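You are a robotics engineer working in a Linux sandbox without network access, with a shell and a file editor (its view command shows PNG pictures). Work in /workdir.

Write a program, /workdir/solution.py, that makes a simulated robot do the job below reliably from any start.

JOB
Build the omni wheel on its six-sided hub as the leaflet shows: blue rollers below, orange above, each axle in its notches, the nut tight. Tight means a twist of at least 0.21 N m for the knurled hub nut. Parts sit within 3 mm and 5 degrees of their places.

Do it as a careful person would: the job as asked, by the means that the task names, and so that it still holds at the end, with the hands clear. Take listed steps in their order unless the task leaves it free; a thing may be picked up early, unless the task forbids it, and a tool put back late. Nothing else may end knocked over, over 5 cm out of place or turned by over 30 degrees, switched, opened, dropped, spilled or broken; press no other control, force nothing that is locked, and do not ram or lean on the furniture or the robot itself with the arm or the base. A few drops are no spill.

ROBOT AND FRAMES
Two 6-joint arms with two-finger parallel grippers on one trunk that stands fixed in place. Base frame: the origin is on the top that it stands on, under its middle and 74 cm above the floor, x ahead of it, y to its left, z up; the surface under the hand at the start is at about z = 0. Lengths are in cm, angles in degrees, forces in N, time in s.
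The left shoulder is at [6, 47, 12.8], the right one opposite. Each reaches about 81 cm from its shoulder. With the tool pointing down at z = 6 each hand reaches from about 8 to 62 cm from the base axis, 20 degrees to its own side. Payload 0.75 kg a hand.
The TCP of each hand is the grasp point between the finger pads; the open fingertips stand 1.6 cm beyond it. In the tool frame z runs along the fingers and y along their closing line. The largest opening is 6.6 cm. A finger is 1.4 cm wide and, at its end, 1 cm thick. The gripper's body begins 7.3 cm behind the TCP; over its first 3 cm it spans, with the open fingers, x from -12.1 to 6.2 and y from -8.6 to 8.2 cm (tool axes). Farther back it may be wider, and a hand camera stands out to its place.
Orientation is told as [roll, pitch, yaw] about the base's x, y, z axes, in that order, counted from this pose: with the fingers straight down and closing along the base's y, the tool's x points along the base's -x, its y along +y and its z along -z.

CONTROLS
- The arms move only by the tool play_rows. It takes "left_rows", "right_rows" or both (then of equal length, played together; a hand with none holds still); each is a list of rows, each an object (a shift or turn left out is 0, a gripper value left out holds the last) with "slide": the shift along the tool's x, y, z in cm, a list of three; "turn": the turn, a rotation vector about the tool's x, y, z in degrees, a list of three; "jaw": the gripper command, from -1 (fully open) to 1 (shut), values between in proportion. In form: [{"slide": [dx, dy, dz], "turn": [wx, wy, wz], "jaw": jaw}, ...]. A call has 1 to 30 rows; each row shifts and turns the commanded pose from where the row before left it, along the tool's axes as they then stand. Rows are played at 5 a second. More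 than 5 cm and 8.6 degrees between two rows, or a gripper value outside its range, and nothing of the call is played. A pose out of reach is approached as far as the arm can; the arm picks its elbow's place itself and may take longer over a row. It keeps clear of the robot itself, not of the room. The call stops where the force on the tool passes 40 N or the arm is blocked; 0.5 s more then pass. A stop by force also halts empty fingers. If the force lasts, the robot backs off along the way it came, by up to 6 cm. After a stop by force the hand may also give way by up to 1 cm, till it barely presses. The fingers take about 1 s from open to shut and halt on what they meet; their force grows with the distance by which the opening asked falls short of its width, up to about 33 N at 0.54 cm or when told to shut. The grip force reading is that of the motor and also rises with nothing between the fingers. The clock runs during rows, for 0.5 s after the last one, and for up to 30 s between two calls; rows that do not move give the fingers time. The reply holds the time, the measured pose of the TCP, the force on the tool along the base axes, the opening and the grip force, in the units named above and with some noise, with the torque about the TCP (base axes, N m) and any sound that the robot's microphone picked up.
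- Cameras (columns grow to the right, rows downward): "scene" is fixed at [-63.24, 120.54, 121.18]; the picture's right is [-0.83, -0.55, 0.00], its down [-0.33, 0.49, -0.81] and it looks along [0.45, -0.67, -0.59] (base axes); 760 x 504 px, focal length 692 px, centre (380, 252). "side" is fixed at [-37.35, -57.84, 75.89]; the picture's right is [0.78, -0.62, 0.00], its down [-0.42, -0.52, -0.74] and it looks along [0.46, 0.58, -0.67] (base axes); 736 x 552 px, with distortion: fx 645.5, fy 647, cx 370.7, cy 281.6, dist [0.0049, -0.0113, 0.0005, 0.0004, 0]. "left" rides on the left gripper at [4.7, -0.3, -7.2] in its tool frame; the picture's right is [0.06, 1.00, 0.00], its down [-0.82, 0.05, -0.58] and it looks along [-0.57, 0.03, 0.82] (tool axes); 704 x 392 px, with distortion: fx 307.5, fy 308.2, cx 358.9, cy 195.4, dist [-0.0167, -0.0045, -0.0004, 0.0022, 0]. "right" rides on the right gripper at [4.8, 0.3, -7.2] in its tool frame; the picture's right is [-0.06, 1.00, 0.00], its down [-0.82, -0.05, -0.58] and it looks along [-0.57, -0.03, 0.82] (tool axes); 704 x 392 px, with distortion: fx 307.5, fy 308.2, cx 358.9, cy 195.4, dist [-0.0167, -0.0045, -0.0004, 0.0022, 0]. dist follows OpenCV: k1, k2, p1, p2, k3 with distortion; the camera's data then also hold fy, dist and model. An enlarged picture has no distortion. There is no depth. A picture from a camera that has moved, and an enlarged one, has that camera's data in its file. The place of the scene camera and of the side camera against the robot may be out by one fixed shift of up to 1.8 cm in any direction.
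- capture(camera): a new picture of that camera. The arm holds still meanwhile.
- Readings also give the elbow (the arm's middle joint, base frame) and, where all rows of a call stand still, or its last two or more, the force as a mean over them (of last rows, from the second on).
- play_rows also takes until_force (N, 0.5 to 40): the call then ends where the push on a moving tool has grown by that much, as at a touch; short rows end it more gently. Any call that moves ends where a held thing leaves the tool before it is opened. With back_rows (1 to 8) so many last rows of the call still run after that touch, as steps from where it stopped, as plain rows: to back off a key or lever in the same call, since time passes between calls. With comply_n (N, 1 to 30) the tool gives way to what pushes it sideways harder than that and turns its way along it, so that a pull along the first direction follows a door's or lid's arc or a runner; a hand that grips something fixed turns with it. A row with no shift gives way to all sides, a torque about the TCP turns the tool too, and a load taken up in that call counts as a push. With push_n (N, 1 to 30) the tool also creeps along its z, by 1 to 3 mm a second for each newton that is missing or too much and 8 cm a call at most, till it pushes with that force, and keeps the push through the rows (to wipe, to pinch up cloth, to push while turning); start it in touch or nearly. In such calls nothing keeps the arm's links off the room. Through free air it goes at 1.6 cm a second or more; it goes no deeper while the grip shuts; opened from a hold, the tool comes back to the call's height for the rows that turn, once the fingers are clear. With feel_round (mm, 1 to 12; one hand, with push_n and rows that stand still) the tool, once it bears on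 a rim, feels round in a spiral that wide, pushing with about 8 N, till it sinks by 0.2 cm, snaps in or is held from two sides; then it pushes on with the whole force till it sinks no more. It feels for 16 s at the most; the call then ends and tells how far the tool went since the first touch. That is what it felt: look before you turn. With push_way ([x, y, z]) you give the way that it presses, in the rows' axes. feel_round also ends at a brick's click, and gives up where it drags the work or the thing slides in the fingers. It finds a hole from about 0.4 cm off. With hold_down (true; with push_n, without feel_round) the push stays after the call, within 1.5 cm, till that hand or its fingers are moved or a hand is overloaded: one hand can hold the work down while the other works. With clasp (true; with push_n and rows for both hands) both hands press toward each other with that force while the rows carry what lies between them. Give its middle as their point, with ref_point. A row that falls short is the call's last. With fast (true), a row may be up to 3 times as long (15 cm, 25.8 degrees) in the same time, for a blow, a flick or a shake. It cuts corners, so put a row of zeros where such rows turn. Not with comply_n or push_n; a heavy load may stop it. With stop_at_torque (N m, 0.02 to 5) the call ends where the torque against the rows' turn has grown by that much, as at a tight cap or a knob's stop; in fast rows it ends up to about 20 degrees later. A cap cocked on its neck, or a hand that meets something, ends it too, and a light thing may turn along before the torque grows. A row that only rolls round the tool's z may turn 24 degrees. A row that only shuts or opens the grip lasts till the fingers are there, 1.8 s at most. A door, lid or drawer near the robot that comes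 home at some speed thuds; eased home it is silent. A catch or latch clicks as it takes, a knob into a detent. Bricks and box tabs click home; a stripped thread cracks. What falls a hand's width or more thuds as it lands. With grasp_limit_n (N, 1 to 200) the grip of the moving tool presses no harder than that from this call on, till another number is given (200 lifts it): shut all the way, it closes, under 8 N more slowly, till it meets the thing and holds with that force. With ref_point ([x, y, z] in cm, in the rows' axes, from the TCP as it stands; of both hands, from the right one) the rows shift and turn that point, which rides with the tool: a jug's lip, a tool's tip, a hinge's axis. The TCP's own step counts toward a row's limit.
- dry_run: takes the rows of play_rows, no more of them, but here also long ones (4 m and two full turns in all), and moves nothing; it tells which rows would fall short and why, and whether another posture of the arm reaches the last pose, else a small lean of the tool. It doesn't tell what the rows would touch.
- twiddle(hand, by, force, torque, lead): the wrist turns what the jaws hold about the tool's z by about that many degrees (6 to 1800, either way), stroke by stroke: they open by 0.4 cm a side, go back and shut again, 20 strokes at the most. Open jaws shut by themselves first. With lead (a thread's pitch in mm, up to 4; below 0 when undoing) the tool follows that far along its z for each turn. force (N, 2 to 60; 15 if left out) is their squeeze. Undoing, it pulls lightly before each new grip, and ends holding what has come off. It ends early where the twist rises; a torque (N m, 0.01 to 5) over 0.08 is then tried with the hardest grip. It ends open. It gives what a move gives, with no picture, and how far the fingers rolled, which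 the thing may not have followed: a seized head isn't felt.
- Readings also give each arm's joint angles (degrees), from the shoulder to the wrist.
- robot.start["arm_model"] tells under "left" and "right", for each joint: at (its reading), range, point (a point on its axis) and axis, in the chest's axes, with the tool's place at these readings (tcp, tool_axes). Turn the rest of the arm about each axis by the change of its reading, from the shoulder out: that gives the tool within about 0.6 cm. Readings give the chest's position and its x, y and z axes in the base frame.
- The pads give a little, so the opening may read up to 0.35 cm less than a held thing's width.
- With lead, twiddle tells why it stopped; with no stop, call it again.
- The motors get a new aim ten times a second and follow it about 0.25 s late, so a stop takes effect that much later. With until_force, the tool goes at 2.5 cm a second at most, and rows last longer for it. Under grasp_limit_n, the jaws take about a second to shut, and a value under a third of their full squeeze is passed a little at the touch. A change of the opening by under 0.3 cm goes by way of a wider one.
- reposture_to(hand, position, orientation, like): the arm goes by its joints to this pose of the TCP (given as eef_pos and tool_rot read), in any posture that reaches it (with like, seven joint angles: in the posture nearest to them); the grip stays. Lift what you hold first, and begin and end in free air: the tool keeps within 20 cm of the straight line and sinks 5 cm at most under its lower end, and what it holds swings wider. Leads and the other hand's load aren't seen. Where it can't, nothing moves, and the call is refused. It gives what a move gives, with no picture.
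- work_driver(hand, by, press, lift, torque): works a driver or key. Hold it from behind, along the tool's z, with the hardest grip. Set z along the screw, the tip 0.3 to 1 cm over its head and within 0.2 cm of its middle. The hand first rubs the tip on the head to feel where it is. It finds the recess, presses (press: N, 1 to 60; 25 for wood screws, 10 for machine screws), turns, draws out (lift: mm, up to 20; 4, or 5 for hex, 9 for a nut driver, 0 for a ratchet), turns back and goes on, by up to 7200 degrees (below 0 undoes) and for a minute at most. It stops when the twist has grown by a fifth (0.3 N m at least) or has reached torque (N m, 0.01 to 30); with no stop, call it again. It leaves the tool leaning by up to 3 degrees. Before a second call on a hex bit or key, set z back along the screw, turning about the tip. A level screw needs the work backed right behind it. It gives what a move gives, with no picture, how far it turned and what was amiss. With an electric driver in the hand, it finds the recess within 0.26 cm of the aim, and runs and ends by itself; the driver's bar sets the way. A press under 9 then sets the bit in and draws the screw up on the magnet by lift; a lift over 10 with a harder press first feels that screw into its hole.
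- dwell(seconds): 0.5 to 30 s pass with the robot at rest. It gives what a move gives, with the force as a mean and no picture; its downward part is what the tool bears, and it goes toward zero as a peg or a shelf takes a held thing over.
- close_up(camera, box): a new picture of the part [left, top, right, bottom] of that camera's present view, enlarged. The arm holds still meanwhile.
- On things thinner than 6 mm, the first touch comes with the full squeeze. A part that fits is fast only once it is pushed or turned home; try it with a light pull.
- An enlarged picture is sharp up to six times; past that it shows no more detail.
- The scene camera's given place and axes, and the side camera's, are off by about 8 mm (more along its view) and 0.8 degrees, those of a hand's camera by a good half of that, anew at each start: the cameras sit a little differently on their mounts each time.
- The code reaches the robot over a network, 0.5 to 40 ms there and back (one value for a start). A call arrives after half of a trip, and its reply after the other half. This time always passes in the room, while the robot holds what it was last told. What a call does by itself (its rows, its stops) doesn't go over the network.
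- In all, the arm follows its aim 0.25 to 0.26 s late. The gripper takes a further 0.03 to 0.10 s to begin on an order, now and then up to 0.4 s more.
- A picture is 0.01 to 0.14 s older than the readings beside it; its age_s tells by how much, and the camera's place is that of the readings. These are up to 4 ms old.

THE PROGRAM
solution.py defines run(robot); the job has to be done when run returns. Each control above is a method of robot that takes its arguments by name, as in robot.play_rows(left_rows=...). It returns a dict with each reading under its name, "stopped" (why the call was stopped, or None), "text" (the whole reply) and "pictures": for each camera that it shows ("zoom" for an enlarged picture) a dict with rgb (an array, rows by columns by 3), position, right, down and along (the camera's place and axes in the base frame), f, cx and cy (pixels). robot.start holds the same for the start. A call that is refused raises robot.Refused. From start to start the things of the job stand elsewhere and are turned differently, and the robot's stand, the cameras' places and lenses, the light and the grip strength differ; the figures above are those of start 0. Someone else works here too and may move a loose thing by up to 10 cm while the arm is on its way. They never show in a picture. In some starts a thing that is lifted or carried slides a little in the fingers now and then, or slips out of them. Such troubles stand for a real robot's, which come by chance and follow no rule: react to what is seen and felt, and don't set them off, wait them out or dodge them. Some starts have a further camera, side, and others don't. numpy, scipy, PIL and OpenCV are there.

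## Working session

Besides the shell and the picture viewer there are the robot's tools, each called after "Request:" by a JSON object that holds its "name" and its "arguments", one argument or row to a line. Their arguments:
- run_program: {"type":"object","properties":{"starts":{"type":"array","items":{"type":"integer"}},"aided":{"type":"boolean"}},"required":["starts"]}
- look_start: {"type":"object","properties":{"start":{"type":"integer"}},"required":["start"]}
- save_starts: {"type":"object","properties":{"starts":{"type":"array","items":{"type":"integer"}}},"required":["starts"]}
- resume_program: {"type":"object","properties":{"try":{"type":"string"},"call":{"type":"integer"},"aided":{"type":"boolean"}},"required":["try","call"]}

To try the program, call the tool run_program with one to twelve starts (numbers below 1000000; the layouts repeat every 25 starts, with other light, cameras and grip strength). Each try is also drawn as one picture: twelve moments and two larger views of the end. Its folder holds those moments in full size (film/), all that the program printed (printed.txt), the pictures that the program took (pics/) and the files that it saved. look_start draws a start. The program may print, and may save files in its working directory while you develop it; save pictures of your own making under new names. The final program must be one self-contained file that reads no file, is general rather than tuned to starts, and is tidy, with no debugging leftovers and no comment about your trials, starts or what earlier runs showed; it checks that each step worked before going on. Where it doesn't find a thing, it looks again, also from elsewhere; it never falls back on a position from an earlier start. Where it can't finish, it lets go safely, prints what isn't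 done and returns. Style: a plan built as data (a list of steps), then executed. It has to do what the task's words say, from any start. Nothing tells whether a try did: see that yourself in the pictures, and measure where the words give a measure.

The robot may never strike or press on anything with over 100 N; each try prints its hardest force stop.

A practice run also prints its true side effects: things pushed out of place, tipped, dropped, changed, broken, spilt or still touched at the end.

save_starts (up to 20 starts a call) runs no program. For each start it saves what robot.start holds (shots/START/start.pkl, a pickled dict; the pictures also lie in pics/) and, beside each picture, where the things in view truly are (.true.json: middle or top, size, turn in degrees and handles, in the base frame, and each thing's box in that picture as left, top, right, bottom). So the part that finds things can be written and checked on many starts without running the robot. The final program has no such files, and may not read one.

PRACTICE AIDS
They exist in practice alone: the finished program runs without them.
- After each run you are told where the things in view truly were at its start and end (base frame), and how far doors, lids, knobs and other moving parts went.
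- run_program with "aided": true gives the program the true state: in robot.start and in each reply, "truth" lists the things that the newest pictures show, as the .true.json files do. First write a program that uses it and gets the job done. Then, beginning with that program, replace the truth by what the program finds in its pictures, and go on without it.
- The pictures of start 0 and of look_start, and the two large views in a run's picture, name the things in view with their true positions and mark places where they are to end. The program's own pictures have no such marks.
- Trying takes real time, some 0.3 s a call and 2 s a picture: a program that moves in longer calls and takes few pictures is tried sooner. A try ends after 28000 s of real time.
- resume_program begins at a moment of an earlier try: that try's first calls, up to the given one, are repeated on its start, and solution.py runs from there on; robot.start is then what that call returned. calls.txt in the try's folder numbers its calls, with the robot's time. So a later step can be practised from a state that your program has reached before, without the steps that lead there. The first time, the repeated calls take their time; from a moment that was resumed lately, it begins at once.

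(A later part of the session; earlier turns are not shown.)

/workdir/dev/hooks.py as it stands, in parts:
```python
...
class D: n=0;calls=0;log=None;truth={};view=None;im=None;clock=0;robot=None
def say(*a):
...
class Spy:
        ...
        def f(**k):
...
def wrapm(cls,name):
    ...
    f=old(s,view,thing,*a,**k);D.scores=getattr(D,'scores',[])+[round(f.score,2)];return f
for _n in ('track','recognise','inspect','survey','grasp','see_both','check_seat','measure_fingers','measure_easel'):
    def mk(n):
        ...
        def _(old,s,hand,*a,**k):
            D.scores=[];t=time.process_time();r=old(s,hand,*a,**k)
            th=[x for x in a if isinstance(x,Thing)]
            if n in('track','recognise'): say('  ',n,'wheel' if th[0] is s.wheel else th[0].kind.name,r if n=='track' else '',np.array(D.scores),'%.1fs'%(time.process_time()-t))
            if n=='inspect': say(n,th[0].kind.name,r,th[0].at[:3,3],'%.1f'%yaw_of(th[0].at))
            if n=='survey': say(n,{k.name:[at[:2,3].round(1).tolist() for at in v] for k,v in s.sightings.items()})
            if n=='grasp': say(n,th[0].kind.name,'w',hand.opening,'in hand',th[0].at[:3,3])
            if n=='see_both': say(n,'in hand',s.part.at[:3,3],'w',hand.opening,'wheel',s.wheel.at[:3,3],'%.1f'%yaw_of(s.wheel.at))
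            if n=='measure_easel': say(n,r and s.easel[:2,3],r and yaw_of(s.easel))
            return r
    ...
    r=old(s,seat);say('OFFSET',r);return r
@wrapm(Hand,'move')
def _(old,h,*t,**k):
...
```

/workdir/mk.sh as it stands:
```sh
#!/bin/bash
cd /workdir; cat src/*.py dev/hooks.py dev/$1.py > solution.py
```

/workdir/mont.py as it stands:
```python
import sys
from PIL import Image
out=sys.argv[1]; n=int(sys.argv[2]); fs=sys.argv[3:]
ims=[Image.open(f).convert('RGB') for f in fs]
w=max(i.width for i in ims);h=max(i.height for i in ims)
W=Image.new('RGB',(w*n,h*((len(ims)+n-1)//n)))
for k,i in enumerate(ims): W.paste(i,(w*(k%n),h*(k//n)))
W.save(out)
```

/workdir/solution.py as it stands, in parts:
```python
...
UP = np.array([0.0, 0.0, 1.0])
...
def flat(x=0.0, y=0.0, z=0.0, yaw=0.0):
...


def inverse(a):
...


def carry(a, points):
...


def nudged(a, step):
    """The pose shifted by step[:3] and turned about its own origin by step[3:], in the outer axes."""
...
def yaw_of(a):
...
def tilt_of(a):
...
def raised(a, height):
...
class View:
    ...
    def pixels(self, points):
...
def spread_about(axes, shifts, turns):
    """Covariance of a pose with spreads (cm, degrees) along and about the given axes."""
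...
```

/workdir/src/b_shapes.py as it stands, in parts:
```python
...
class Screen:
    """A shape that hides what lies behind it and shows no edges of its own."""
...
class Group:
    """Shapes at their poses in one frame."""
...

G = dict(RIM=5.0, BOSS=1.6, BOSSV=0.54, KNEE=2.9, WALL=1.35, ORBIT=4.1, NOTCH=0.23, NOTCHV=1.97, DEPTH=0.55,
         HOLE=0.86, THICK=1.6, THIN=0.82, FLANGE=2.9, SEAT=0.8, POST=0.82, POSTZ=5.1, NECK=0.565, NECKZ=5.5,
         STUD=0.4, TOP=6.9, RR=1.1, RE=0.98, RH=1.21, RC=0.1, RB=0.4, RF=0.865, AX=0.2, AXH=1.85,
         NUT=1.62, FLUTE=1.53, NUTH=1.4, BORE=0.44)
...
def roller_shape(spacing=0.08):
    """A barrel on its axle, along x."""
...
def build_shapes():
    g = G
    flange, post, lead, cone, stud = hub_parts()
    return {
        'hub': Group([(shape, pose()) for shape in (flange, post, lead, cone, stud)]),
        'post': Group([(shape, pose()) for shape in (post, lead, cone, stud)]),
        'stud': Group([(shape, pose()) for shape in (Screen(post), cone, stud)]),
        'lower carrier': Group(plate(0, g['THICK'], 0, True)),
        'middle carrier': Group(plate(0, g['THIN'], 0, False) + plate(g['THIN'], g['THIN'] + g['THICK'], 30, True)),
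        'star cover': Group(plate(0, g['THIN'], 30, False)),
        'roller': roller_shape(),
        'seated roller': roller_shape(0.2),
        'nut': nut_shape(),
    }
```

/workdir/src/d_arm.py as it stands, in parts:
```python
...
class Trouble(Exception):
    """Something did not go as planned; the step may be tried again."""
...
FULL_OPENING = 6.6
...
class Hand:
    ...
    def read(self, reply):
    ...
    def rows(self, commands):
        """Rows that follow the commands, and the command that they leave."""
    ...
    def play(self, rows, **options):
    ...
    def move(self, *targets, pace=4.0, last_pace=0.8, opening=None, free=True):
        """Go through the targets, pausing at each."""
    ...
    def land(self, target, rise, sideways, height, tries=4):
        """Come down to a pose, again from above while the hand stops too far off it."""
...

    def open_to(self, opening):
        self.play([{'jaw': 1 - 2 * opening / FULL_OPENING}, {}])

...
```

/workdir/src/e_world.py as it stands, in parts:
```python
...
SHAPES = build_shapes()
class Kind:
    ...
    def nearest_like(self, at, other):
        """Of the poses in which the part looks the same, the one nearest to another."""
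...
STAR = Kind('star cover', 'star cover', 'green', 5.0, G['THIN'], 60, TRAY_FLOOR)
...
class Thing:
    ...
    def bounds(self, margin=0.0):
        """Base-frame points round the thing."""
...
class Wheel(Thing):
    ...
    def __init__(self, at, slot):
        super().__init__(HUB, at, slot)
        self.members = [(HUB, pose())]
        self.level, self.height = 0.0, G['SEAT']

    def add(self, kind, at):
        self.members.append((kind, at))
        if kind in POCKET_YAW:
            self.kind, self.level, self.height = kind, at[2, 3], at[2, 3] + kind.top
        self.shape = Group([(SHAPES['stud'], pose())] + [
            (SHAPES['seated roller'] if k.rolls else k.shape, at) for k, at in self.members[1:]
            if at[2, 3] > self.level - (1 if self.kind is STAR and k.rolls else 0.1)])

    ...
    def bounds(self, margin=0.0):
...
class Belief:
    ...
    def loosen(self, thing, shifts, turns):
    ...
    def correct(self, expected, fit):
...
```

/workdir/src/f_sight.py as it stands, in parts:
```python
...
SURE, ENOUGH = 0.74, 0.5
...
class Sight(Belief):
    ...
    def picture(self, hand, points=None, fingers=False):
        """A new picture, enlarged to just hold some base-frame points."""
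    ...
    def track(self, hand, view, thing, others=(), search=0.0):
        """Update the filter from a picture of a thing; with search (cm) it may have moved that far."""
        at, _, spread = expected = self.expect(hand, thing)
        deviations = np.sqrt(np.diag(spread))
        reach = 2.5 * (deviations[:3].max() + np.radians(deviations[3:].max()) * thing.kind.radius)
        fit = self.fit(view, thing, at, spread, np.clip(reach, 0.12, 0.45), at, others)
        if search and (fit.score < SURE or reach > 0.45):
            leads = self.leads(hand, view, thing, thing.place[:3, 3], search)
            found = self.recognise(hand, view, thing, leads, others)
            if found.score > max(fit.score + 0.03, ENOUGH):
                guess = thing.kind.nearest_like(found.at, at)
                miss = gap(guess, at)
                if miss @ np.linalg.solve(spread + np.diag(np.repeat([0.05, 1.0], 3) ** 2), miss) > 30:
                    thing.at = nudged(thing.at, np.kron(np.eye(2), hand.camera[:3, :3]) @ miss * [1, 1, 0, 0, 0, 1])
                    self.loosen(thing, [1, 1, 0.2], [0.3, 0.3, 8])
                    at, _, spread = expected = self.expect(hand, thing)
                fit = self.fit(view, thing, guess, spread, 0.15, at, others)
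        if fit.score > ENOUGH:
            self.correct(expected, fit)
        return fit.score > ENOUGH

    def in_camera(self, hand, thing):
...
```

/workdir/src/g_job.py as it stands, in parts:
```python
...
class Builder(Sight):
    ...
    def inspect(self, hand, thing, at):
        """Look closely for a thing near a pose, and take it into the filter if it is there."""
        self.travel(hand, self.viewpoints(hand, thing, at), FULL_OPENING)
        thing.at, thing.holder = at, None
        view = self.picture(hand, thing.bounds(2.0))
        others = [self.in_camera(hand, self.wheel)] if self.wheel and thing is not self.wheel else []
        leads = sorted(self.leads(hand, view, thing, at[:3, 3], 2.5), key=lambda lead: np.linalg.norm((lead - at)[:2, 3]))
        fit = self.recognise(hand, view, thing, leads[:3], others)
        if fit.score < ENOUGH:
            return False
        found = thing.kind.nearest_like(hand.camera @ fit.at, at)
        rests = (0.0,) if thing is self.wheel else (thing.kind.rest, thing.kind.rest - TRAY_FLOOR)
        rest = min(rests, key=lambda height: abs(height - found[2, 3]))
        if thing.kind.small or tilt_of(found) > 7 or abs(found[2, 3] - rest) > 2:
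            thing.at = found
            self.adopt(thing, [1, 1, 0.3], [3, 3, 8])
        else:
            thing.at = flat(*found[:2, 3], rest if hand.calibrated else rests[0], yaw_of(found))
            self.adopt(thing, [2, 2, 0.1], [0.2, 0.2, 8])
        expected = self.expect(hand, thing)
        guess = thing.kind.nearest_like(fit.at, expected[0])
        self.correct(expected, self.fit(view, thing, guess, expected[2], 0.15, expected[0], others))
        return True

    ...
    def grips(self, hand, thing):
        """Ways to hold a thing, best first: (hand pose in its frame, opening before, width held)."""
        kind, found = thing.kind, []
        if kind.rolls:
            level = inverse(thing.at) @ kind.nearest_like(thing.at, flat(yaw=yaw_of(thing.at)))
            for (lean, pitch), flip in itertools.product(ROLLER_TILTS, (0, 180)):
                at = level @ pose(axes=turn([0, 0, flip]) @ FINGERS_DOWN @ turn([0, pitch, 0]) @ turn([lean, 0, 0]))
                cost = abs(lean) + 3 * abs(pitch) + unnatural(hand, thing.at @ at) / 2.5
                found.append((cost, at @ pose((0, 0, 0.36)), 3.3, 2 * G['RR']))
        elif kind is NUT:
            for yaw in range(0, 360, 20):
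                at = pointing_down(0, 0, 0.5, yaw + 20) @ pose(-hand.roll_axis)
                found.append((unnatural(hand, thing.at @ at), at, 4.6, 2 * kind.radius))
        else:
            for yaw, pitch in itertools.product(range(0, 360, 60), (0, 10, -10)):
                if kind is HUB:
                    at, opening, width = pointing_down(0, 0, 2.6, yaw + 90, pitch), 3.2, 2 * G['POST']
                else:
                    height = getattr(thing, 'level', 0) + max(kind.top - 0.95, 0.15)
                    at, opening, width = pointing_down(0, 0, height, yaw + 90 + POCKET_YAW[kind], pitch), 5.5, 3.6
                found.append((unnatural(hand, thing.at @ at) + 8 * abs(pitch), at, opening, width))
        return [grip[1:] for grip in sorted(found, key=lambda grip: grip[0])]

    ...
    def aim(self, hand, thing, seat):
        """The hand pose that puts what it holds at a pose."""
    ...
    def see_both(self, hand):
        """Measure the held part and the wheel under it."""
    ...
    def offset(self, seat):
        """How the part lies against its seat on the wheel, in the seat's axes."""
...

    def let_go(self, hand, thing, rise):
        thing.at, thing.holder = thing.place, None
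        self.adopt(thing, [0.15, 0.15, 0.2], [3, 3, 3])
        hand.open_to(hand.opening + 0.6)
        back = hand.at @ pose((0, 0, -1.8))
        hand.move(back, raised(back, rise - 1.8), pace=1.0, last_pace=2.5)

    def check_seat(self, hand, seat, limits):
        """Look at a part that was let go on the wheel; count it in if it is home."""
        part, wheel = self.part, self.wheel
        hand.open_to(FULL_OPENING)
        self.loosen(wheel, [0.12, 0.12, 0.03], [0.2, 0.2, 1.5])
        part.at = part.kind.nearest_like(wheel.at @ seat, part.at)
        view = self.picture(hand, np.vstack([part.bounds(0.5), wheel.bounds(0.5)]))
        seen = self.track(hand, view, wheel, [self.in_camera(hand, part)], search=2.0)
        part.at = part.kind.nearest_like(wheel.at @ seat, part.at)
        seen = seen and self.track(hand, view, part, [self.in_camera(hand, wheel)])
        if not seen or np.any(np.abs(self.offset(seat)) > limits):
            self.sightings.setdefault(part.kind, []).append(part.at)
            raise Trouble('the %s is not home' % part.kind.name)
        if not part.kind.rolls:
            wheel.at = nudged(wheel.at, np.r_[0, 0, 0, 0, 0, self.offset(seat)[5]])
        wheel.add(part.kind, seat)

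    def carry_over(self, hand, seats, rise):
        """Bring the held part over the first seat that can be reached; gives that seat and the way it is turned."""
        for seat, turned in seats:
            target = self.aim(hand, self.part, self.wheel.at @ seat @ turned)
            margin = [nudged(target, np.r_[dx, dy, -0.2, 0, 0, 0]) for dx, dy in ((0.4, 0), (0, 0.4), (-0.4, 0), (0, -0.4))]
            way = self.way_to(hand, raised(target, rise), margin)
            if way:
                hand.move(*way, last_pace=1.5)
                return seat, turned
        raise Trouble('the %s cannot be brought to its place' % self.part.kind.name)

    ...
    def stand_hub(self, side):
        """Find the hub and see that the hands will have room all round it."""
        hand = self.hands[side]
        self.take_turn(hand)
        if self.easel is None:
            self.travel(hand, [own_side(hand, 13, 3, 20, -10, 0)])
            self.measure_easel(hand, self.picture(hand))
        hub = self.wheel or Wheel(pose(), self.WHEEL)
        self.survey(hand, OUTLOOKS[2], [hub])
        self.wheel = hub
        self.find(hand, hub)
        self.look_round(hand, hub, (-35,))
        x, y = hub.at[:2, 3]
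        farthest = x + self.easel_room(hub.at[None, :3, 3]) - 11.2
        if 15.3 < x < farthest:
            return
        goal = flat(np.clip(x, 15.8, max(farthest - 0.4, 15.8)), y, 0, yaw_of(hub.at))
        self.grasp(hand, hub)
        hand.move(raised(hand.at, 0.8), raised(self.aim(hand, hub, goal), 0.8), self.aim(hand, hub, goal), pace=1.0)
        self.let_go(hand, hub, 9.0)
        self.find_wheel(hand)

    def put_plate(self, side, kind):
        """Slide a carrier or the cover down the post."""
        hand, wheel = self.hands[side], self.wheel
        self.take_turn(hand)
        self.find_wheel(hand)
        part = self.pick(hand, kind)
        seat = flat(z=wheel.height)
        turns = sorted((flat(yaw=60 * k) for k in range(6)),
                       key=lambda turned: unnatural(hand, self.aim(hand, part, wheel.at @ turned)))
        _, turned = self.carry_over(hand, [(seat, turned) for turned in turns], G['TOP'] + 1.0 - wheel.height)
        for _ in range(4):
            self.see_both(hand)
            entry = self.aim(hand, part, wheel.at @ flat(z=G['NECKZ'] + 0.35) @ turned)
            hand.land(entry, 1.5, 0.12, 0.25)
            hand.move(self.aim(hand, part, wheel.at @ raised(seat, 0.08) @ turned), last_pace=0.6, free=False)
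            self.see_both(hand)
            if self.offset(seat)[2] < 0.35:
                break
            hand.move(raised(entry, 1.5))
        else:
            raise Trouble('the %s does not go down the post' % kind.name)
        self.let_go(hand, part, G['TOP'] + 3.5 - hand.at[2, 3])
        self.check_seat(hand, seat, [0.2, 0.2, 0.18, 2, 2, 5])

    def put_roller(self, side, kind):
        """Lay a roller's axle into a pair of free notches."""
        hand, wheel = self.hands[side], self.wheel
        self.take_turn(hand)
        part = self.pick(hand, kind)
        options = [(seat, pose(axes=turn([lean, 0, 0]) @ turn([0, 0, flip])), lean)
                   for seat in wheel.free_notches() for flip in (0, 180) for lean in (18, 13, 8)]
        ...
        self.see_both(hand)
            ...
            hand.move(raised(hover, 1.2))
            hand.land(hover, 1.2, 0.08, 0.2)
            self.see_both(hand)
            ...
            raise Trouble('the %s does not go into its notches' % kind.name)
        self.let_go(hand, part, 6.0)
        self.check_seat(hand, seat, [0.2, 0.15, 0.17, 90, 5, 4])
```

View /workdir/runs/021_start3/film.png

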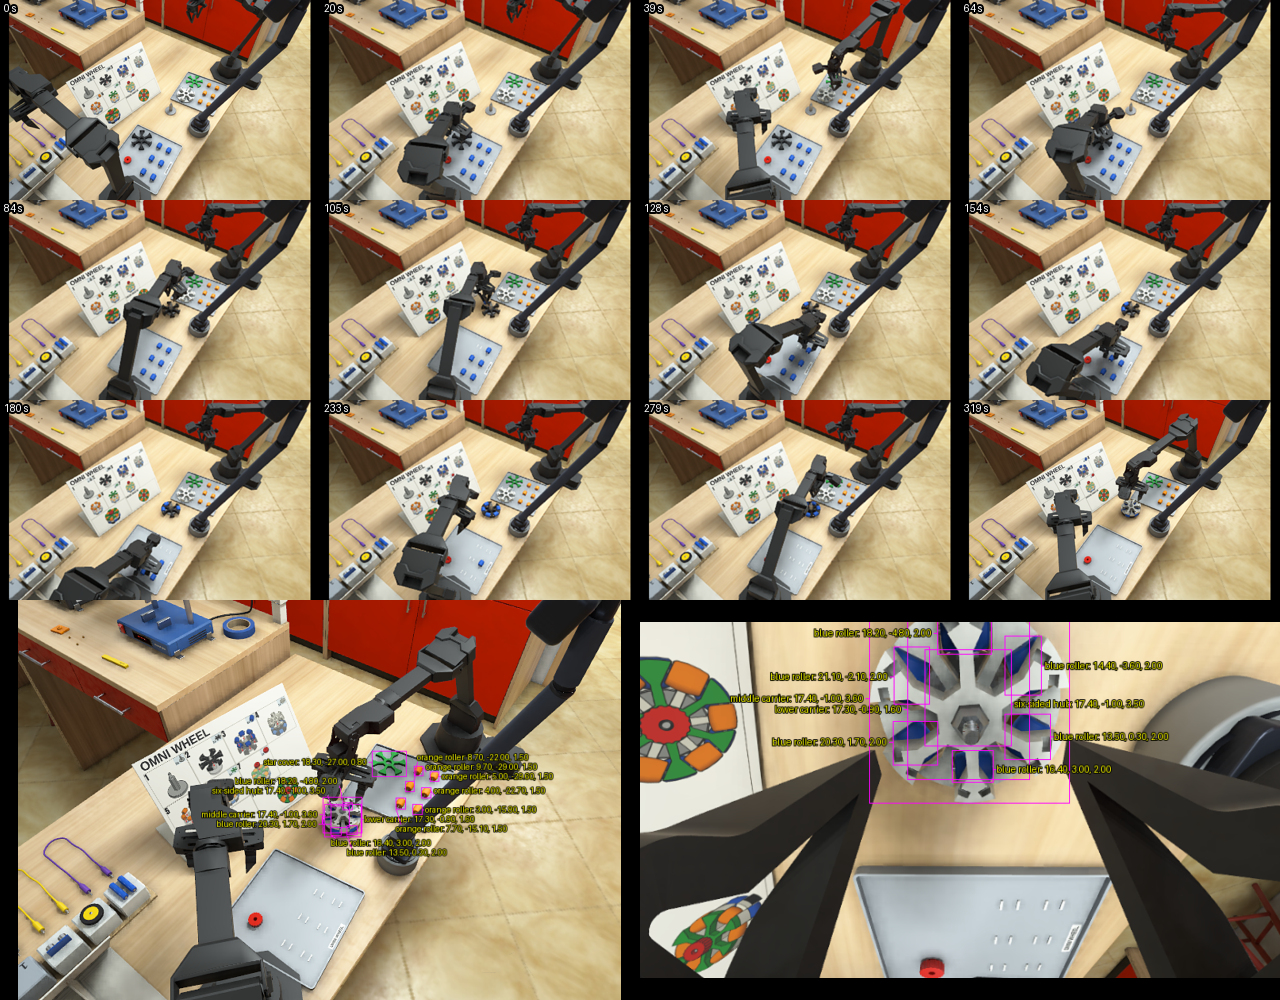

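```bash
cd /workdir; python - <<'E'
import re
def sub(f,a,b,n=1):
    s=open(f).read();assert a in s,(f,a);open(f,'w').write(s.replace(a,b) if n==0 else s.replace(a,b,n))
sub('src/b_shapes.py',"ORBIT=4.1, NOTCH=0.23, NOTCHV=1.97","ORBIT=4.05, NOTCH=0.24, NOTCHV=1.96")
sub('src/b_shapes.py',"        'seated roller': roller_shape(0.2),\n","")
sub('src/e_world.py',"(SHAPES['seated roller'] if k.rolls else k.shape, at)","(Screen(k.shape) if k.rolls else k.shape, at)")
sub('src/e_world.py',"self.level, self.height = 0.0, G['SEAT']","self.level, self.height, self.twist = 0.0, G['SEAT'], 0.0")
sub('src/f_sight.py',"""        if fit.score > ENOUGH:
            self.correct(expected, fit)
        return fit.score > ENOUGH
""","""        if fit.score < ENOUGH:
            return None
        self.correct(expected, fit)
        return fit

    def against_post(self, view, guess, others):
        \"\"\"How far a plate lies above its seat and is turned on the post; guess is where the hub would be if neither.\"\"\"
        prior = np.linalg.inv(spread_about(guess[:3, :3], [0.03, 0.03, 0.4], [0.4, 0.4, 5]))
        fit = max((fit_shape(view, SHAPES['post'], guess @ flat(z=-drop), prior, 0.15, others, guess)
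                   for drop in (0, 0.25, 0.5)), key=lambda f: f.score)
        at = inverse(fit.at) @ guess
        return (at[2, 3], yaw_of(at)) if fit.score > 0.35 else (np.inf, 0.0)
""")
s=open('src/g_job.py').read()
a=s.index("    def check_seat(");b=s.index("    def carry_over(")
s=s[:a]+'''    def see_plate(self, hand, seat):
        """How far the plate in work lies above its seat, and how far it is turned on the post."""
        part = self.part
        self.loosen(part, [0.06] * 3, [1.5] * 3)
        view = self.picture(hand, np.vstack([part.bounds(0.5), carry(self.wheel.at, G['TOP'] * UP)]))
        fit = self.track(hand, view, part)
        if not fit:
            return np.inf, 0.0
        return self.against_post(view, fit.at @ inverse(seat), [(part.shape, fit.at)])

    def check_roller(self, hand, seat):
        """Look at a roller that was let go on the wheel; count it in if it is home."""
        part, wheel = self.part, self.wheel
        self.loosen(wheel, [0.12, 0.12, 0.03], [0.2, 0.2, 1.5])
        part.at = part.kind.nearest_like(wheel.at @ seat, part.at)
        view = self.picture(hand, np.vstack([part.bounds(0.5), wheel.bounds(0.5)]))
        fit = self.track(hand, view, wheel, [self.in_camera(hand, part)], search=2.0)
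        part.at = part.kind.nearest_like(wheel.at @ seat, part.at)
        seen = fit and self.track(hand, view, part, [self.in_camera(hand, wheel)])
        if not seen or np.any(np.abs(self.offset(seat)) > [0.2, 0.15, 0.17, 90, 5, 4]):
            self.sightings.setdefault(part.kind, []).append(part.at)
            raise Trouble('the %s is not home' % part.kind.name)
        wheel.add(part.kind, seat)
        wheel.twist = self.against_post(view, fit.at, [(wheel.plate, fit.at)])[1]

'''+s[b:]
s=s.replace('''        hand.move(back, raised(back, rise - 1.8), pace=1.0, last_pace=2.5)
''','''        hand.move(back, raised(back, rise - 1.8), pace=1.0, last_pace=2.5)
        hand.open_to(FULL_OPENING)
''')
a=s.index("        for _ in range(4):\n            self.see_both(hand)\n            entry");b=s.index("    def put_roller(")
s=s[:a]+'''        turned = flat(yaw=-wheel.twist / 2) @ turned
        for _ in range(4):
            self.see_both(hand)
            entry = self.aim(hand, part, wheel.at @ flat(z=G['NECKZ'] + 0.35) @ turned)
            hand.land(entry, 1.5, 0.12, 0.25)
            hand.move(self.aim(hand, part, wheel.at @ raised(seat, 0.08) @ turned), last_pace=0.6, free=False)
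            height, twist = self.see_plate(hand, seat)
            if height < 0.35:
                break
            hand.move(raised(entry, 1.5))
        else:
            raise Trouble('the %s does not go down the post' % kind.name)
        for _ in range(3):
            if abs(twist) > 0.8:
                hand.roll(twist)
                twist = self.see_plate(hand, seat)[1]
        self.let_go(hand, part, G['TOP'] + 3.5 - hand.at[2, 3])
        height, twist = self.see_plate(hand, seat)
        if height > 0.22 or tilt_of(part.at) > 2.5:
            raise Trouble('the %s is not home' % kind.name)
        wheel.at, wheel.twist = nudged(wheel.at, self.offset(seat) * [0, 0, 0, 0, 0, 1]), twist
        self.loosen(wheel, [0.15, 0.15, 0.05], [0.2, 0.2, 1.5])
        wheel.add(kind, seat)

'''+s[b:]
s=s.replace("self.check_seat(hand, seat, [0.2, 0.15, 0.17, 90, 5, 4])","self.check_roller(hand, seat)")
open('src/g_job.py','w').write(s)
sub('src/e_world.py',"""            self.kind, self.level, self.height = kind, at[2, 3], at[2, 3] + kind.top
""","""            self.kind, self.level, self.height = kind, at[2, 3], at[2, 3] + kind.top
            self.plate = Group([(kind.shape, at)])
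""")
sub('src/d_arm.py',"    def open_to(self",'''    def roll(self, angle):
        """Turn the wrist alone, clockwise as seen from behind the hand."""
        rows, self.command = self.rows([self.command @ flat(yaw=angle)])
        self.play(rows + [{}])

    def open_to(self''')
sub('dev/hooks.py',"'check_seat',","'check_roller',")
sub('dev/hooks.py',"r if n=='track' else ''","bool(r) if n=='track' else ''")
sub('dev/hooks.py',"@wrapm(Hand,'move')","""@wrapm(Sight,'against_post')
def _(old,s,view,guess,others):
    global fit_shape
    keep=fit_shape;fs=[]
    def fit_shape(*a):
        fs.append(keep(*a));return fs[-1]
    r=old(s,view,guess,others);fit_shape=keep;f=max(fs,key=lambda f:f.score);say('TWIST',np.array(r),np.array([x.score for x in fs]),f.count)
    if f.count:
        for p in D.view.pixels(carry(f.at,f.rows[:,:3])): cv2.circle(D.im,tuple(np.round(p).astype(int)),0,(0,255,0),-1)
    return r
@wrapm(Hand,'move')""")
E
echo /workdir/runs/021_start3/state10.pkl > dev/RESUME; ./mk.sh e9; python -c "import ast;ast.parse(open('/workdir/solution.py').read())"
```

```text
(no output)
```

Request:
{"name": "resume_program", "arguments": {
  "try": "021_start3",
  "call": 252,
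  "aided": true
}}

```text
start 3: the program ran to its end; ended at 343 s after 51 calls; force stops 0; side effects: none; picture: runs/022_start3/film.png
truly, at the start (base frame, cm): six-sided hub middle [17.4, -1.0, 3.5], turned -77.0 degrees; lower carrier middle [18.2, 21.8, 1.2], turned -83.0 degrees; middle carrier middle [16.5, -14.5, 1.6], turned -82.0 degrees; star cover middle [18.3, -27.0, 0.8], turned -82.0 degrees; blue roller middle [3.1, 32.8, 1.5], turned -83.0 degrees; blue roller middle [4.0, 25.9, 1.5], turned -83.0 degrees; blue roller middle [4.9, 18.9, 1.5], turned -83.0 degrees; blue roller middle [7.9, 33.4, 1.5], turned -83.0 degrees; blue roller middle [8.8, 26.5, 1.5], turned -83.0 degrees; blue roller middle [9.7, 19.5, 1.5], turned -83.0 degrees; orange roller middle [3.0, -15.8, 1.5], turned -82.0 degrees; orange roller middle [4.0, -22.7, 1.5], turned -82.0 degrees; orange roller middle [5.0, -29.6, 1.5], turned -82.0 degrees; orange roller middle [7.7, -15.1, 1.5], turned -82.0 degrees; orange roller middle [8.7, -22.0, 1.5], turned -82.0 degrees; orange roller middle [9.7, -29.0, 1.5], turned -82.0 degrees
truly, at the end (base frame, cm): six-sided hub middle [17.5, -1.2, 3.5], turned -78.0 degrees; lower carrier middle [17.5, -1.2, 1.6], turned -78.0 degrees; middle carrier middle [17.5, -1.3, 3.6], turned -80.0 degrees; star cover middle [18.3, -27.0, 0.8], turned -82.0 degrees; blue roller middle [16.7, 2.8, 2.0], turned -168.0 degrees; blue roller middle [18.3, -5.1, 2.0], turned -169.0 degrees; blue roller middle [20.5, 1.4, 2.0], turned -49.0 degrees; blue roller middle [13.7, 0.1, 2.0], turned -108.0 degrees; blue roller middle [14.5, -3.8, 2.0], turned -48.0 degrees; blue roller middle [21.3, -2.5, 2.0], turned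 -109.0 degrees; orange roller middle [3.0, -15.8, 1.5], turned -82.0 degrees; orange roller middle [4.0, -22.7, 1.5], turned -82.0 degrees; orange roller middle [5.0, -29.6, 1.5], turned -82.0 degrees; orange roller middle [21.4, -0.5, 4.4], turned -80.0 degrees; orange roller middle [8.7, -22.0, 1.5], turned -82.0 degrees; orange roller middle [9.7, -29.0, 1.5], turned -82.0 degrees
11 se Trouble('the %s is not home' % part.kind.name)
<run_path>.Trouble: the orange roller is not home
```

```bash
cd /workdir; cut -c1-170 runs/022_start3/log.txt | head -75; python mont.py v/m.png 2 runs/022_start3/p00[5-9].jpg runs/022_start3/p01*.jpg; ls runs/022_start3
```

```text
[0 c253 t280] STEP 10 put_plate
[0 c255 t285]  move l [20. 34. 20.] yaw -50 miss [-0.16 -0.13 -0.11]
[0 c257 t288]  move r [16.8 -4.2 12. ] yaw 90 miss [-0.07  0.03  0.02]
[1 c258 t288]    recognise wheel  [0.83] 0.1s
[1 c258 t288]    fit 0.82 n619 inn [-0.   -0.04  0.05 -0.02  0.01  0.01] sd [2.15 1.65 1.2  6.62]
[1 c258 t288] inspect lower carrier True [17.54 -0.78 -0.01] 42.8
[1 c260 t291]  move r [ 16.7 -17.2   8. ] yaw 90 miss [0.31 0.05 0.14]
[2 c261 t291]    recognise middle carrier  [0.86] 0.1s
[2 c261 t291]    fit 0.87 n1127 inn [ 0.    0.01 -0.02 -0.08 -0.06 -0.06] sd [2.07 1.64 1.19 6.59]
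[2 c261 t291] inspect middle carrier True [ 16.66 -14.22   0.44] 38.3
[2 c263 t294]  move r [ 16.7 -14.2   3.9] yaw 98 miss [ 0.07 -0.01 -0.05]
[3 c264 t294]    fit 0.83 n912 inn [-0.01  0.03 -0.01 -0.06 -0.09  0.06] sd [0.07 0.06 0.06 0.21]
[3 c264 t294]    track middle carrier True [0.83] 0.2s
[3 c265 t295]  move r [ 16.7 -14.2   1.9] yaw 98 miss [0.12 0.14 0.03]
[3 c266 t301] grasp middle carrier w 3.65 in hand [0.12 0.   1.5 ]
[3 c267 t302]  move r [ 16.7 -14.2   4.3] yaw 98 miss [-0.04 -0.16 -0.26]
[3 c269 t305]  move r [17.5 -0.6  9.4] yaw 103 miss [ 0.11 -0.18  0.08]
[4 c270 t305]    fit 0.82 n700 inn [ 0.    0.21 -0.06 -0.33 -0.03 -0.22] sd [0.13 0.14 0.14 3.36]
[4 c270 t305]    track middle carrier True [0.82] 0.1s
[4 c270 t305]    recognise wheel  [0.67 0.34 0.29] 0.2s
[4 c270 t305]    fit 0.66 n162 inn [ 0.02 -0.02 -0.03 -0.13  0.04 -0.04] sd [0.09 0.14 0.09 0.62]
[4 c270 t305]    track wheel True [0.67 0.34 0.29] 0.5s
[4 c270 t305] see_both in hand [-0.02 -0.01  1.33] w 3.64 wheel [17.54 -0.79 -0.03] 42.8
[4 c271 t307]  move r [17.5 -0.8  7.2] yaw 103 miss [0.02 0.   0.08]
[4 c272 t309]  move r [17.5 -0.8  3.8] yaw 103 miss [ 0.02 -0.06  0.01]
[5 c273 t309]    fit 0.82 n714 inn [-0.    0.    0.   -0.03  0.01  0.02] sd [0.06 0.06 0.06 1.51]
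[5 c273 t309]    track middle carrier True [0.82] 0.1s
[5 c273 t309] TWIST [ 0.07 -0.05] [0.81 0.82 0.48] 124
[5 c275 t312]  move r [17.5 -0.9 10.2] yaw 103 miss [-0.04 -0.02 -0.42]
[6 c277 t314]    fit 0.85 n1068 inn [ 0.06 -0.13 -0.02  0.15 -1.37  1.95] sd [0.67 0.33 0.29 3.47]
[6 c277 t314]    track middle carrier True [0.85] 0.1s
[6 c277 t314] TWIST [ 0.1  -2.05] [0.81 0.81 0.82] 130
[6 c277 t314] OFFSET [-0.13 -0.11  0.04 -0.11 -0.07 -2.41]
[6 c277 t314] TRUTH hub [17.5 -1.2  3.5] -78.0 0 [('low', 'r0.0', 1.6, -78.0, 0), ('mid', 'r0.1', 3.6, -80.0, 0), ('blu', 'r4.1', 2.0, -168.0, 10), ('blu', 'r4.0', 2.0, -
[6 c277 t314] STEP 11 put_roller
[6 c279 t316]  move r [  9.4 -16.1   6.8] yaw 90 miss [ 0.03  0.02 -0.  ]
[7 c280 t316]    recognise orange roller  [0.85] 0.0s
[7 c280 t316]    fit 0.85 n264 inn [-0.    0.   -0.    0.03 -0.01 -0.  ] sd [1.01 0.85 0.64 6.77]
[7 c280 t316] inspect orange roller True [  7.82 -14.69   1.47] 98.3
[7 c282 t320]  move r [  7.8 -14.7   3.4] yaw 98 miss [-0.1   0.12 -0.01]
[8 c283 t320]    fit 0.84 n261 inn [ 0.01 -0.03  0.03  0.26 -0.04  0.04] sd [0.04 0.05 0.05 1.77]
[8 c283 t320]    track orange roller True [0.84] 0.1s
[8 c284 t321]  move r [  7.8 -14.7   1.1] yaw 98 miss [ 0.07 -0.01  0.11]
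[8 c285 t322] grasp orange roller w 2.02 in hand [-0.02  0.   -0.25]
[8 c286 t324]  move r [  7.9 -14.8   3.7] yaw 98 miss [ 0.01 -0.27 -0.16]
[8 c288 t327]  move r [21.5 -0.   7.2] yaw 100 miss [ 0.16  0.02 -0.09]
[9 c289 t327]    fit 0.89 n199 inn [-0.    0.11 -0.03  0.6  -0.02 -0.04] sd [0.13 0.13 0.14 3.36]
[9 c289 t327]    track orange roller True [0.89] 0.1s
[9 c289 t327]    recognise wheel  [0.87] 0.1s
[9 c289 t327]    fit 0.87 n578 inn [ 0.09 -0.22 -0.17  0.16 -0.08 -0.06] sd [0.19 0.21 0.15 1.35]
[9 c289 t327]    track wheel True [0.87] 0.3s
[9 c289 t327] see_both in hand [-0.09 -0.01 -0.34] w 2.02 wheel [17.53 -0.95 -0.01] 40.6
[9 c290 t329]  move r [21.4 -0.3  6.9] yaw 100 miss [ 0.04 -0.01 -0.31]
[9 c291 t330]  move r [21.4 -0.3  5.7] yaw 100 miss [0.07 0.03 0.21]
[9 c292 t331]  move r [21.4 -0.3  6.9] yaw 100 miss [-0.02 -0.14  0.07]
[9 c293 t332]  move r [21.4 -0.3  5.7] yaw 100 miss [ 0.02  0.12 -0.18]
[9 c294 t334]  move r [21.4 -0.3  6.9] yaw 100 miss [ 0.01  0.05 -0.19]
[9 c295 t335]  move r [21.4 -0.3  5.7] yaw 100 miss [-0.02 -0.07 -0.07]
[10 c296 t335]    fit 0.89 n199 inn [-0.   -0.    0.   -0.02 -0.02  0.03] sd [0.06 0.06 0.06 2.5 ]
[10 c296 t335]    track orange roller True [0.89] 0.1s
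[10 c296 t335]    fit 0.88 n502 inn [ 0.    0.07 -0.06 -0.14 -0.02 -0.07] sd [0.06 0.06 0.05 0.59]
[10 c296 t335]    track wheel True [0.88] 0.1s
[10 c296 t335] see_both in hand [-0.09 -0.01 -0.34] w 2.02 wheel [17.54 -0.95  0.02] 40.6
[10 c296 t335] OFFSET [-0.08  0.06  1.46  0.    0.11 -0.01]
[10 c296 t335] OFFSET [-0.08  0.06  1.46  0.    0.11 -0.01]
[10 c297 t337] OFFSET [-0.03  0.02  1.12  0.    0.11 -0.12]
[10 c297 t337] OFFSET [-0.03  0.02  1.12  0.    0.11 -0.12]
[11 c299 t338]    fit 0.79 n175 inn [-0.    0.   -0.   -0.01 -0.05  0.05] sd [0.06 0.06 0.06 2.65]
[11 c299 t338]    track orange roller True [0.79] 0.1s
[11 c299 t338]    fit 0.89 n477 inn [ 0.01  0.03 -0.01 -0.14 -0.06 -0.01] sd [0.06 0.06 0.05 0.59]
[11 c299 t338]    track wheel True [0.89] 0.1s
[11 c299 t338] see_both in hand [-0.09 -0.01 -0.34] w 2.02 wheel [17.54 -0.93  0.03] 40.5
[11 c299 t338] OFFSET [ 0.    0.01  0.35  0.    0.14 -0.14]
[11 c301 t342]  move r [21.9 -0.2 10.4] yaw 100 miss [ 0.13  0.18 -0.02]
[12 c303 t343]    recognise wheel  [0.87] 0.1s
calls.txt
film
film.png
log.txt
p001.jpg
p002.jpg
p003.jpg
p004.jpg
p005.jpg
p006.jpg
p007.jpg
p008.jpg
p009.jpg
p010.jpg
p011.jpg
p012.jpg
pics
printed.txt
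solution.py
state10.pkl
state11.pkl
```

View /workdir/v/m.png

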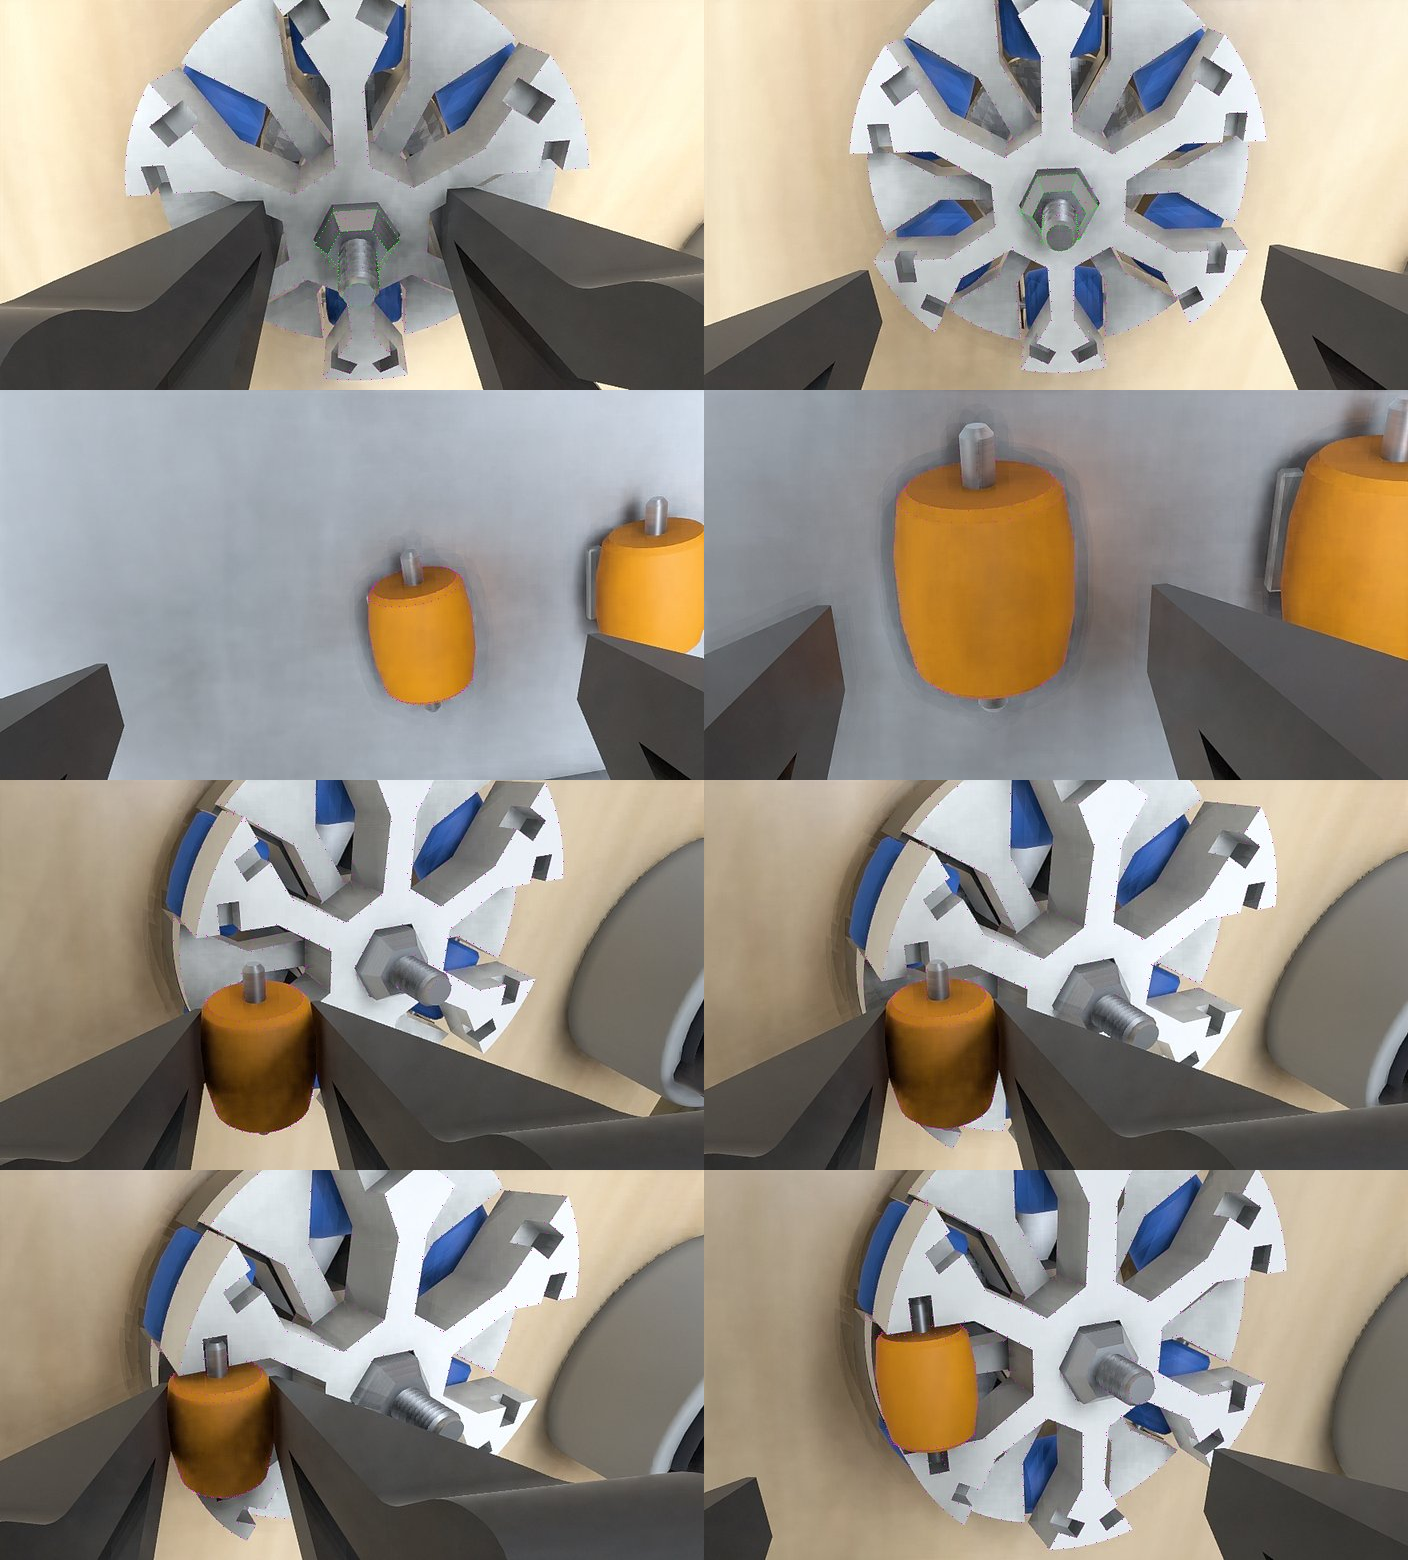

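```bash
cd /workdir; cut -c1-170 runs/022_start3/log.txt | sed -n 75,84p; grep -n "play_rows" runs/022_start3/calls.txt | sed -n '1,400p' | tail -28 | cut -c1-200 | head -16
```

```text
[12 c303 t343]    recognise wheel  [0.87] 0.1s
[12 c303 t343]    fit 0.87 n904 inn [-0.02 -0.04  0.03  0.18  0.07 -0.11] sd [0.12 0.12 0.09 1.19]
[12 c303 t343]    track wheel True [0.87] 0.4s
[12 c303 t343]    fit 0.70 n218 inn [ 0.03 -0.02 -0.03 -6.87  0.41  0.99] sd [0.23 0.21 0.22 3.04]
[12 c303 t343]    track orange roller True [0.7] 0.1s
[12 c303 t343] OFFSET [-0.03  0.03  0.02 -0.15 -6.4  -2.67]
[12 c303 t343] Traceback (most recent call last):
  File "solution.py", line 1549, in run
    snapshot(b,k);say('STEP',k,n);getattr(b,n)(*a);truth_line()
                                  ~~~~~~~~~~~~^^^^
260:260 291.2 s play_rows
263:263 293.6 s play_rows
265:265 295.2 s play_rows
266:266 300.9 s play_rows
267:267 302.3 s play_rows
269:269 304.9 s play_rows
271:271 306.9 s play_rows
272:272 308.9 s play_rows
274:274 310.4 s play_rows
275:275 312.3 s play_rows
276:276 313.6 s play_rows
279:279 316.3 s play_rows
282:282 319.6 s play_rows
284:284 321.1 s play_rows
285:285 322.3 s play_rows
286:286 323.6 s play_rows
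```

```bash
cd /workdir; cat > dev/ed.py <<'E'
def sub(f,a,b,n=1):
    f='/workdir/'+f;s=open(f).read();assert a in s,(f,a);open(f,'w').write(s.replace(a,b) if n==0 else s.replace(a,b,n))
def between(f,a,b,new):
    f='/workdir/'+f;s=open(f).read();i=s.index(a);j=s.index(b,i) if b else len(s);open(f,'w').write(s[:i]+new+s[j:])
E
python - <<'E'
import sys;sys.path.insert(0,'dev')
from ed import *
g='src/g_job.py'
sub(g,"""        if not seen or np.any(np.abs(self.offset(seat)) > [0.2, 0.15, 0.17, 90, 5, 4]):
""","""        self.offset(seat)
        ends = carry(inverse(wheel.at @ seat) @ part.at, [[-1.55, 0, 0], [1.55, 0, 0]])
        if not seen or np.any(np.abs(ends[:, 1:]) > [0.22, 0.3]):
""")
sub(g,"def let_go(self, hand, thing, rise):","def let_go(self, hand, thing, slack, rise):")
sub(g,"hand.open_to(hand.opening + 0.6)","hand.open_to(hand.opening + slack)")
sub(g,"self.let_go(hand, hub, 9.0)","self.let_go(hand, hub, 1.5, 9.0)")
sub(g,"self.let_go(hand, part, G['TOP'] + 3.5 - hand.at[2, 3])","self.let_go(hand, part, 0.45 if kind is STAR else 1.9, G['TOP'] + 3.5 - hand.at[2, 3])")
sub(g,"self.let_go(hand, part, 6.0)","self.let_go(hand, part, 0.6, 6.0)")
sub(g,"max(kind.top - 0.95, 0.15)","max(kind.top - 0.95, 0.3)")
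sub(g,"hand.land(hover, 1.2, 0.08, 0.2)","hand.land(hover, 1.2, 0.08, 0.35)")
E
echo /workdir/runs/022_start3/state11.pkl > dev/RESUME; ./mk.sh e9
```

```text
(no output)
```

Request:
{"name": "resume_program", "arguments": {
  "try": "022_start3",
  "call": 277,
  "aided": true
}}

```text
start 3: the program ran to its end; ended at 557 s after 205 calls; force stops 0; side effects: none; picture: runs/023_start3/film.png
truly, at the start (base frame, cm): six-sided hub middle [17.4, -1.0, 3.5], turned -77.0 degrees; lower carrier middle [18.2, 21.8, 1.2], turned -83.0 degrees; middle carrier middle [16.5, -14.5, 1.6], turned -82.0 degrees; star cover middle [18.3, -27.0, 0.8], turned -82.0 degrees; blue roller middle [3.1, 32.8, 1.5], turned -83.0 degrees; blue roller middle [4.0, 25.9, 1.5], turned -83.0 degrees; blue roller middle [4.9, 18.9, 1.5], turned -83.0 degrees; blue roller middle [7.9, 33.4, 1.5], turned -83.0 degrees; blue roller middle [8.8, 26.5, 1.5], turned -83.0 degrees; blue roller middle [9.7, 19.5, 1.5], turned -83.0 degrees; orange roller middle [3.0, -15.8, 1.5], turned -82.0 degrees; orange roller middle [4.0, -22.7, 1.5], turned -82.0 degrees; orange roller middle [5.0, -29.6, 1.5], turned -82.0 degrees; orange roller middle [7.7, -15.1, 1.5], turned -82.0 degrees; orange roller middle [8.7, -22.0, 1.5], turned -82.0 degrees; orange roller middle [9.7, -29.0, 1.5], turned -82.0 degrees
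truly, at the end (base frame, cm): six-sided hub middle [17.5, -1.3, 3.5], turned -78.0 degrees; lower carrier middle [17.5, -1.2, 1.6], turned -79.0 degrees; middle carrier middle [17.5, -1.3, 3.6], turned -78.0 degrees; star cover middle [17.5, -1.3, 5.3], turned -78.0 degrees; blue roller middle [16.8, 2.7, 2.0], turned -169.0 degrees; blue roller middle [18.2, -5.1, 2.0], turned -169.0 degrees; blue roller middle [20.6, 1.3, 2.0], turned -49.0 degrees; blue roller middle [13.8, 0.0, 2.0], turned -109.0 degrees; blue roller middle [14.5, -3.8, 2.0], turned -48.0 degrees; blue roller middle [21.3, -2.6, 2.0], turned -110.0 degrees; orange roller middle [16.2, -5.1, 4.4], turned -18.0 degrees; orange roller middle [18.7, 2.5, 4.4], turned -18.0 degrees; orange roller middle [14.9, 1.6, 4.4], turned -138.0 degrees; orange roller middle [21.4, -0.4, 4.4], turned -78.0 degrees; orange roller middle [13.6, -2.1, 4.4], turned -79.0 degrees; orange roller middle [20.2, -4.2, 4.4], turned -137.0 degrees
```

```bash
cd /workdir; grep -E "STEP|TWIST|TRUTH|grasp" runs/023_start3/log.txt | cut -c1-150; grep -c OFFSET runs/023_start3/log.txt; ls runs/023_start3/p0*.jpg | tail -6 | xargs python mont.py v/m.png 2
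```

```text
[0 c278 t315] STEP 11 put_roller
[2 c286 t323] grasp orange roller w 2.03 in hand [-0.07  0.   -0.26]
[6 c304 t344] TWIST [ 0.09 -2.48] [0.85 0.85 0.85] 129
[6 c304 t344] TRUTH hub [17.5 -1.2  3.5] -78.0 0 [('low', 'r0.0', 1.6, -79.0, 0), ('mid', 'r0.1', 3.6, -80.0, 0), ('blu', 'r4.0', 2.0, -169.0, 5), ('b
[6 c304 t344] STEP 12 put_roller
[8 c314 t356] grasp orange roller w 2.05 in hand [-0.02  0.   -0.37]
[13 c334 t379] TWIST [ 0.07 -1.18] [0.83 0.83 0.82] 127
[13 c334 t379] TRUTH hub [17.5 -1.2  3.5] -78.0 0 [('low', 'r0.0', 1.6, -79.0, 0), ('mid', 'r0.1', 3.6, -79.0, 0), ('blu', 'r4.0', 2.0, -170.0, 6), ('
[13 c334 t379] STEP 13 put_roller
[15 c344 t390] grasp orange roller w 2.02 in hand [-0.11  0.   -0.24]
[19 c360 t410] TWIST [ 0.08 -1.15] [0.85 0.85 0.85] 128
[19 c360 t410] TRUTH hub [17.5 -1.2  3.5] -78.0 0 [('low', 'r0.0', 1.6, -79.0, 0), ('mid', 'r0.1', 3.6, -79.0, 0), ('blu', 'r4.0', 2.0, -169.0, 6), ('
[19 c360 t410] STEP 14 put_roller
[21 c368 t419] grasp orange roller w 2.05 in hand [-0.04  0.   -0.33]
[27 c390 t444] TWIST [ 0.1  -0.77] [0.82 0.82 0.82] 129
[27 c390 t444] TRUTH hub [17.5 -1.2  3.5] -78.0 0 [('low', 'r0.0', 1.6, -80.0, 0), ('mid', 'r0.1', 3.6, -79.0, 0), ('blu', 'r4.0', 2.0, -170.0, 6), ('
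[27 c390 t444] STEP 15 put_roller
[31 c404 t459] grasp orange roller w 2.03 in hand [ 0.04  0.   -0.32]
[35 c422 t481] TWIST [ 0.07 -1.32] [0.84 0.84 0.83] 128
[35 c422 t481] TRUTH hub [17.5 -1.2  3.5] -78.0 0 [('low', 'r0.0', 1.6, -80.0, 0), ('mid', 'r0.1', 3.6, -79.0, 0), ('blu', 'r4.0', 2.0, -170.0, 6), ('
[35 c422 t481] STEP 16 put_roller
[37 c434 t498] grasp orange roller w 2.02 in hand [-0.13  0.   -0.41]
[42 c458 t525] TWIST [ 0.12 -1.27] [0.87 0.87 0.87] 128
[42 c458 t525] TRUTH hub [17.5 -1.2  3.5] -78.0 0 [('low', 'r0.0', 1.6, -80.0, 0), ('mid', 'r0.1', 3.6, -79.0, 0), ('blu', 'r4.0', 2.0, -170.0, 6), ('
[42 c458 t525] STEP 17 put_plate
[45 c469 t543] grasp star cover w 3.56 in hand [0.09 0.   0.4 ]
[47 c476 t550] TWIST [ 0.13 -1.4 ] [0.75 0.76 0.75] 110
[48 c478 t552] TWIST [ 0.14 -0.73] [0.74 0.75 0.69] 110
[49 c482 t557] TWIST [0.09 0.12] [0.7  0.7  0.72] 102
[49 c482 t557] TRUTH hub [17.5 -1.3  3.5] -78.0 0 [('low', 'r0.1', 1.6, -79.0, 0), ('mid', 'r0.0', 3.6, -78.0, 0), ('sta', 'r0.0', 5.3, -78.0, 0), ('b
48
```

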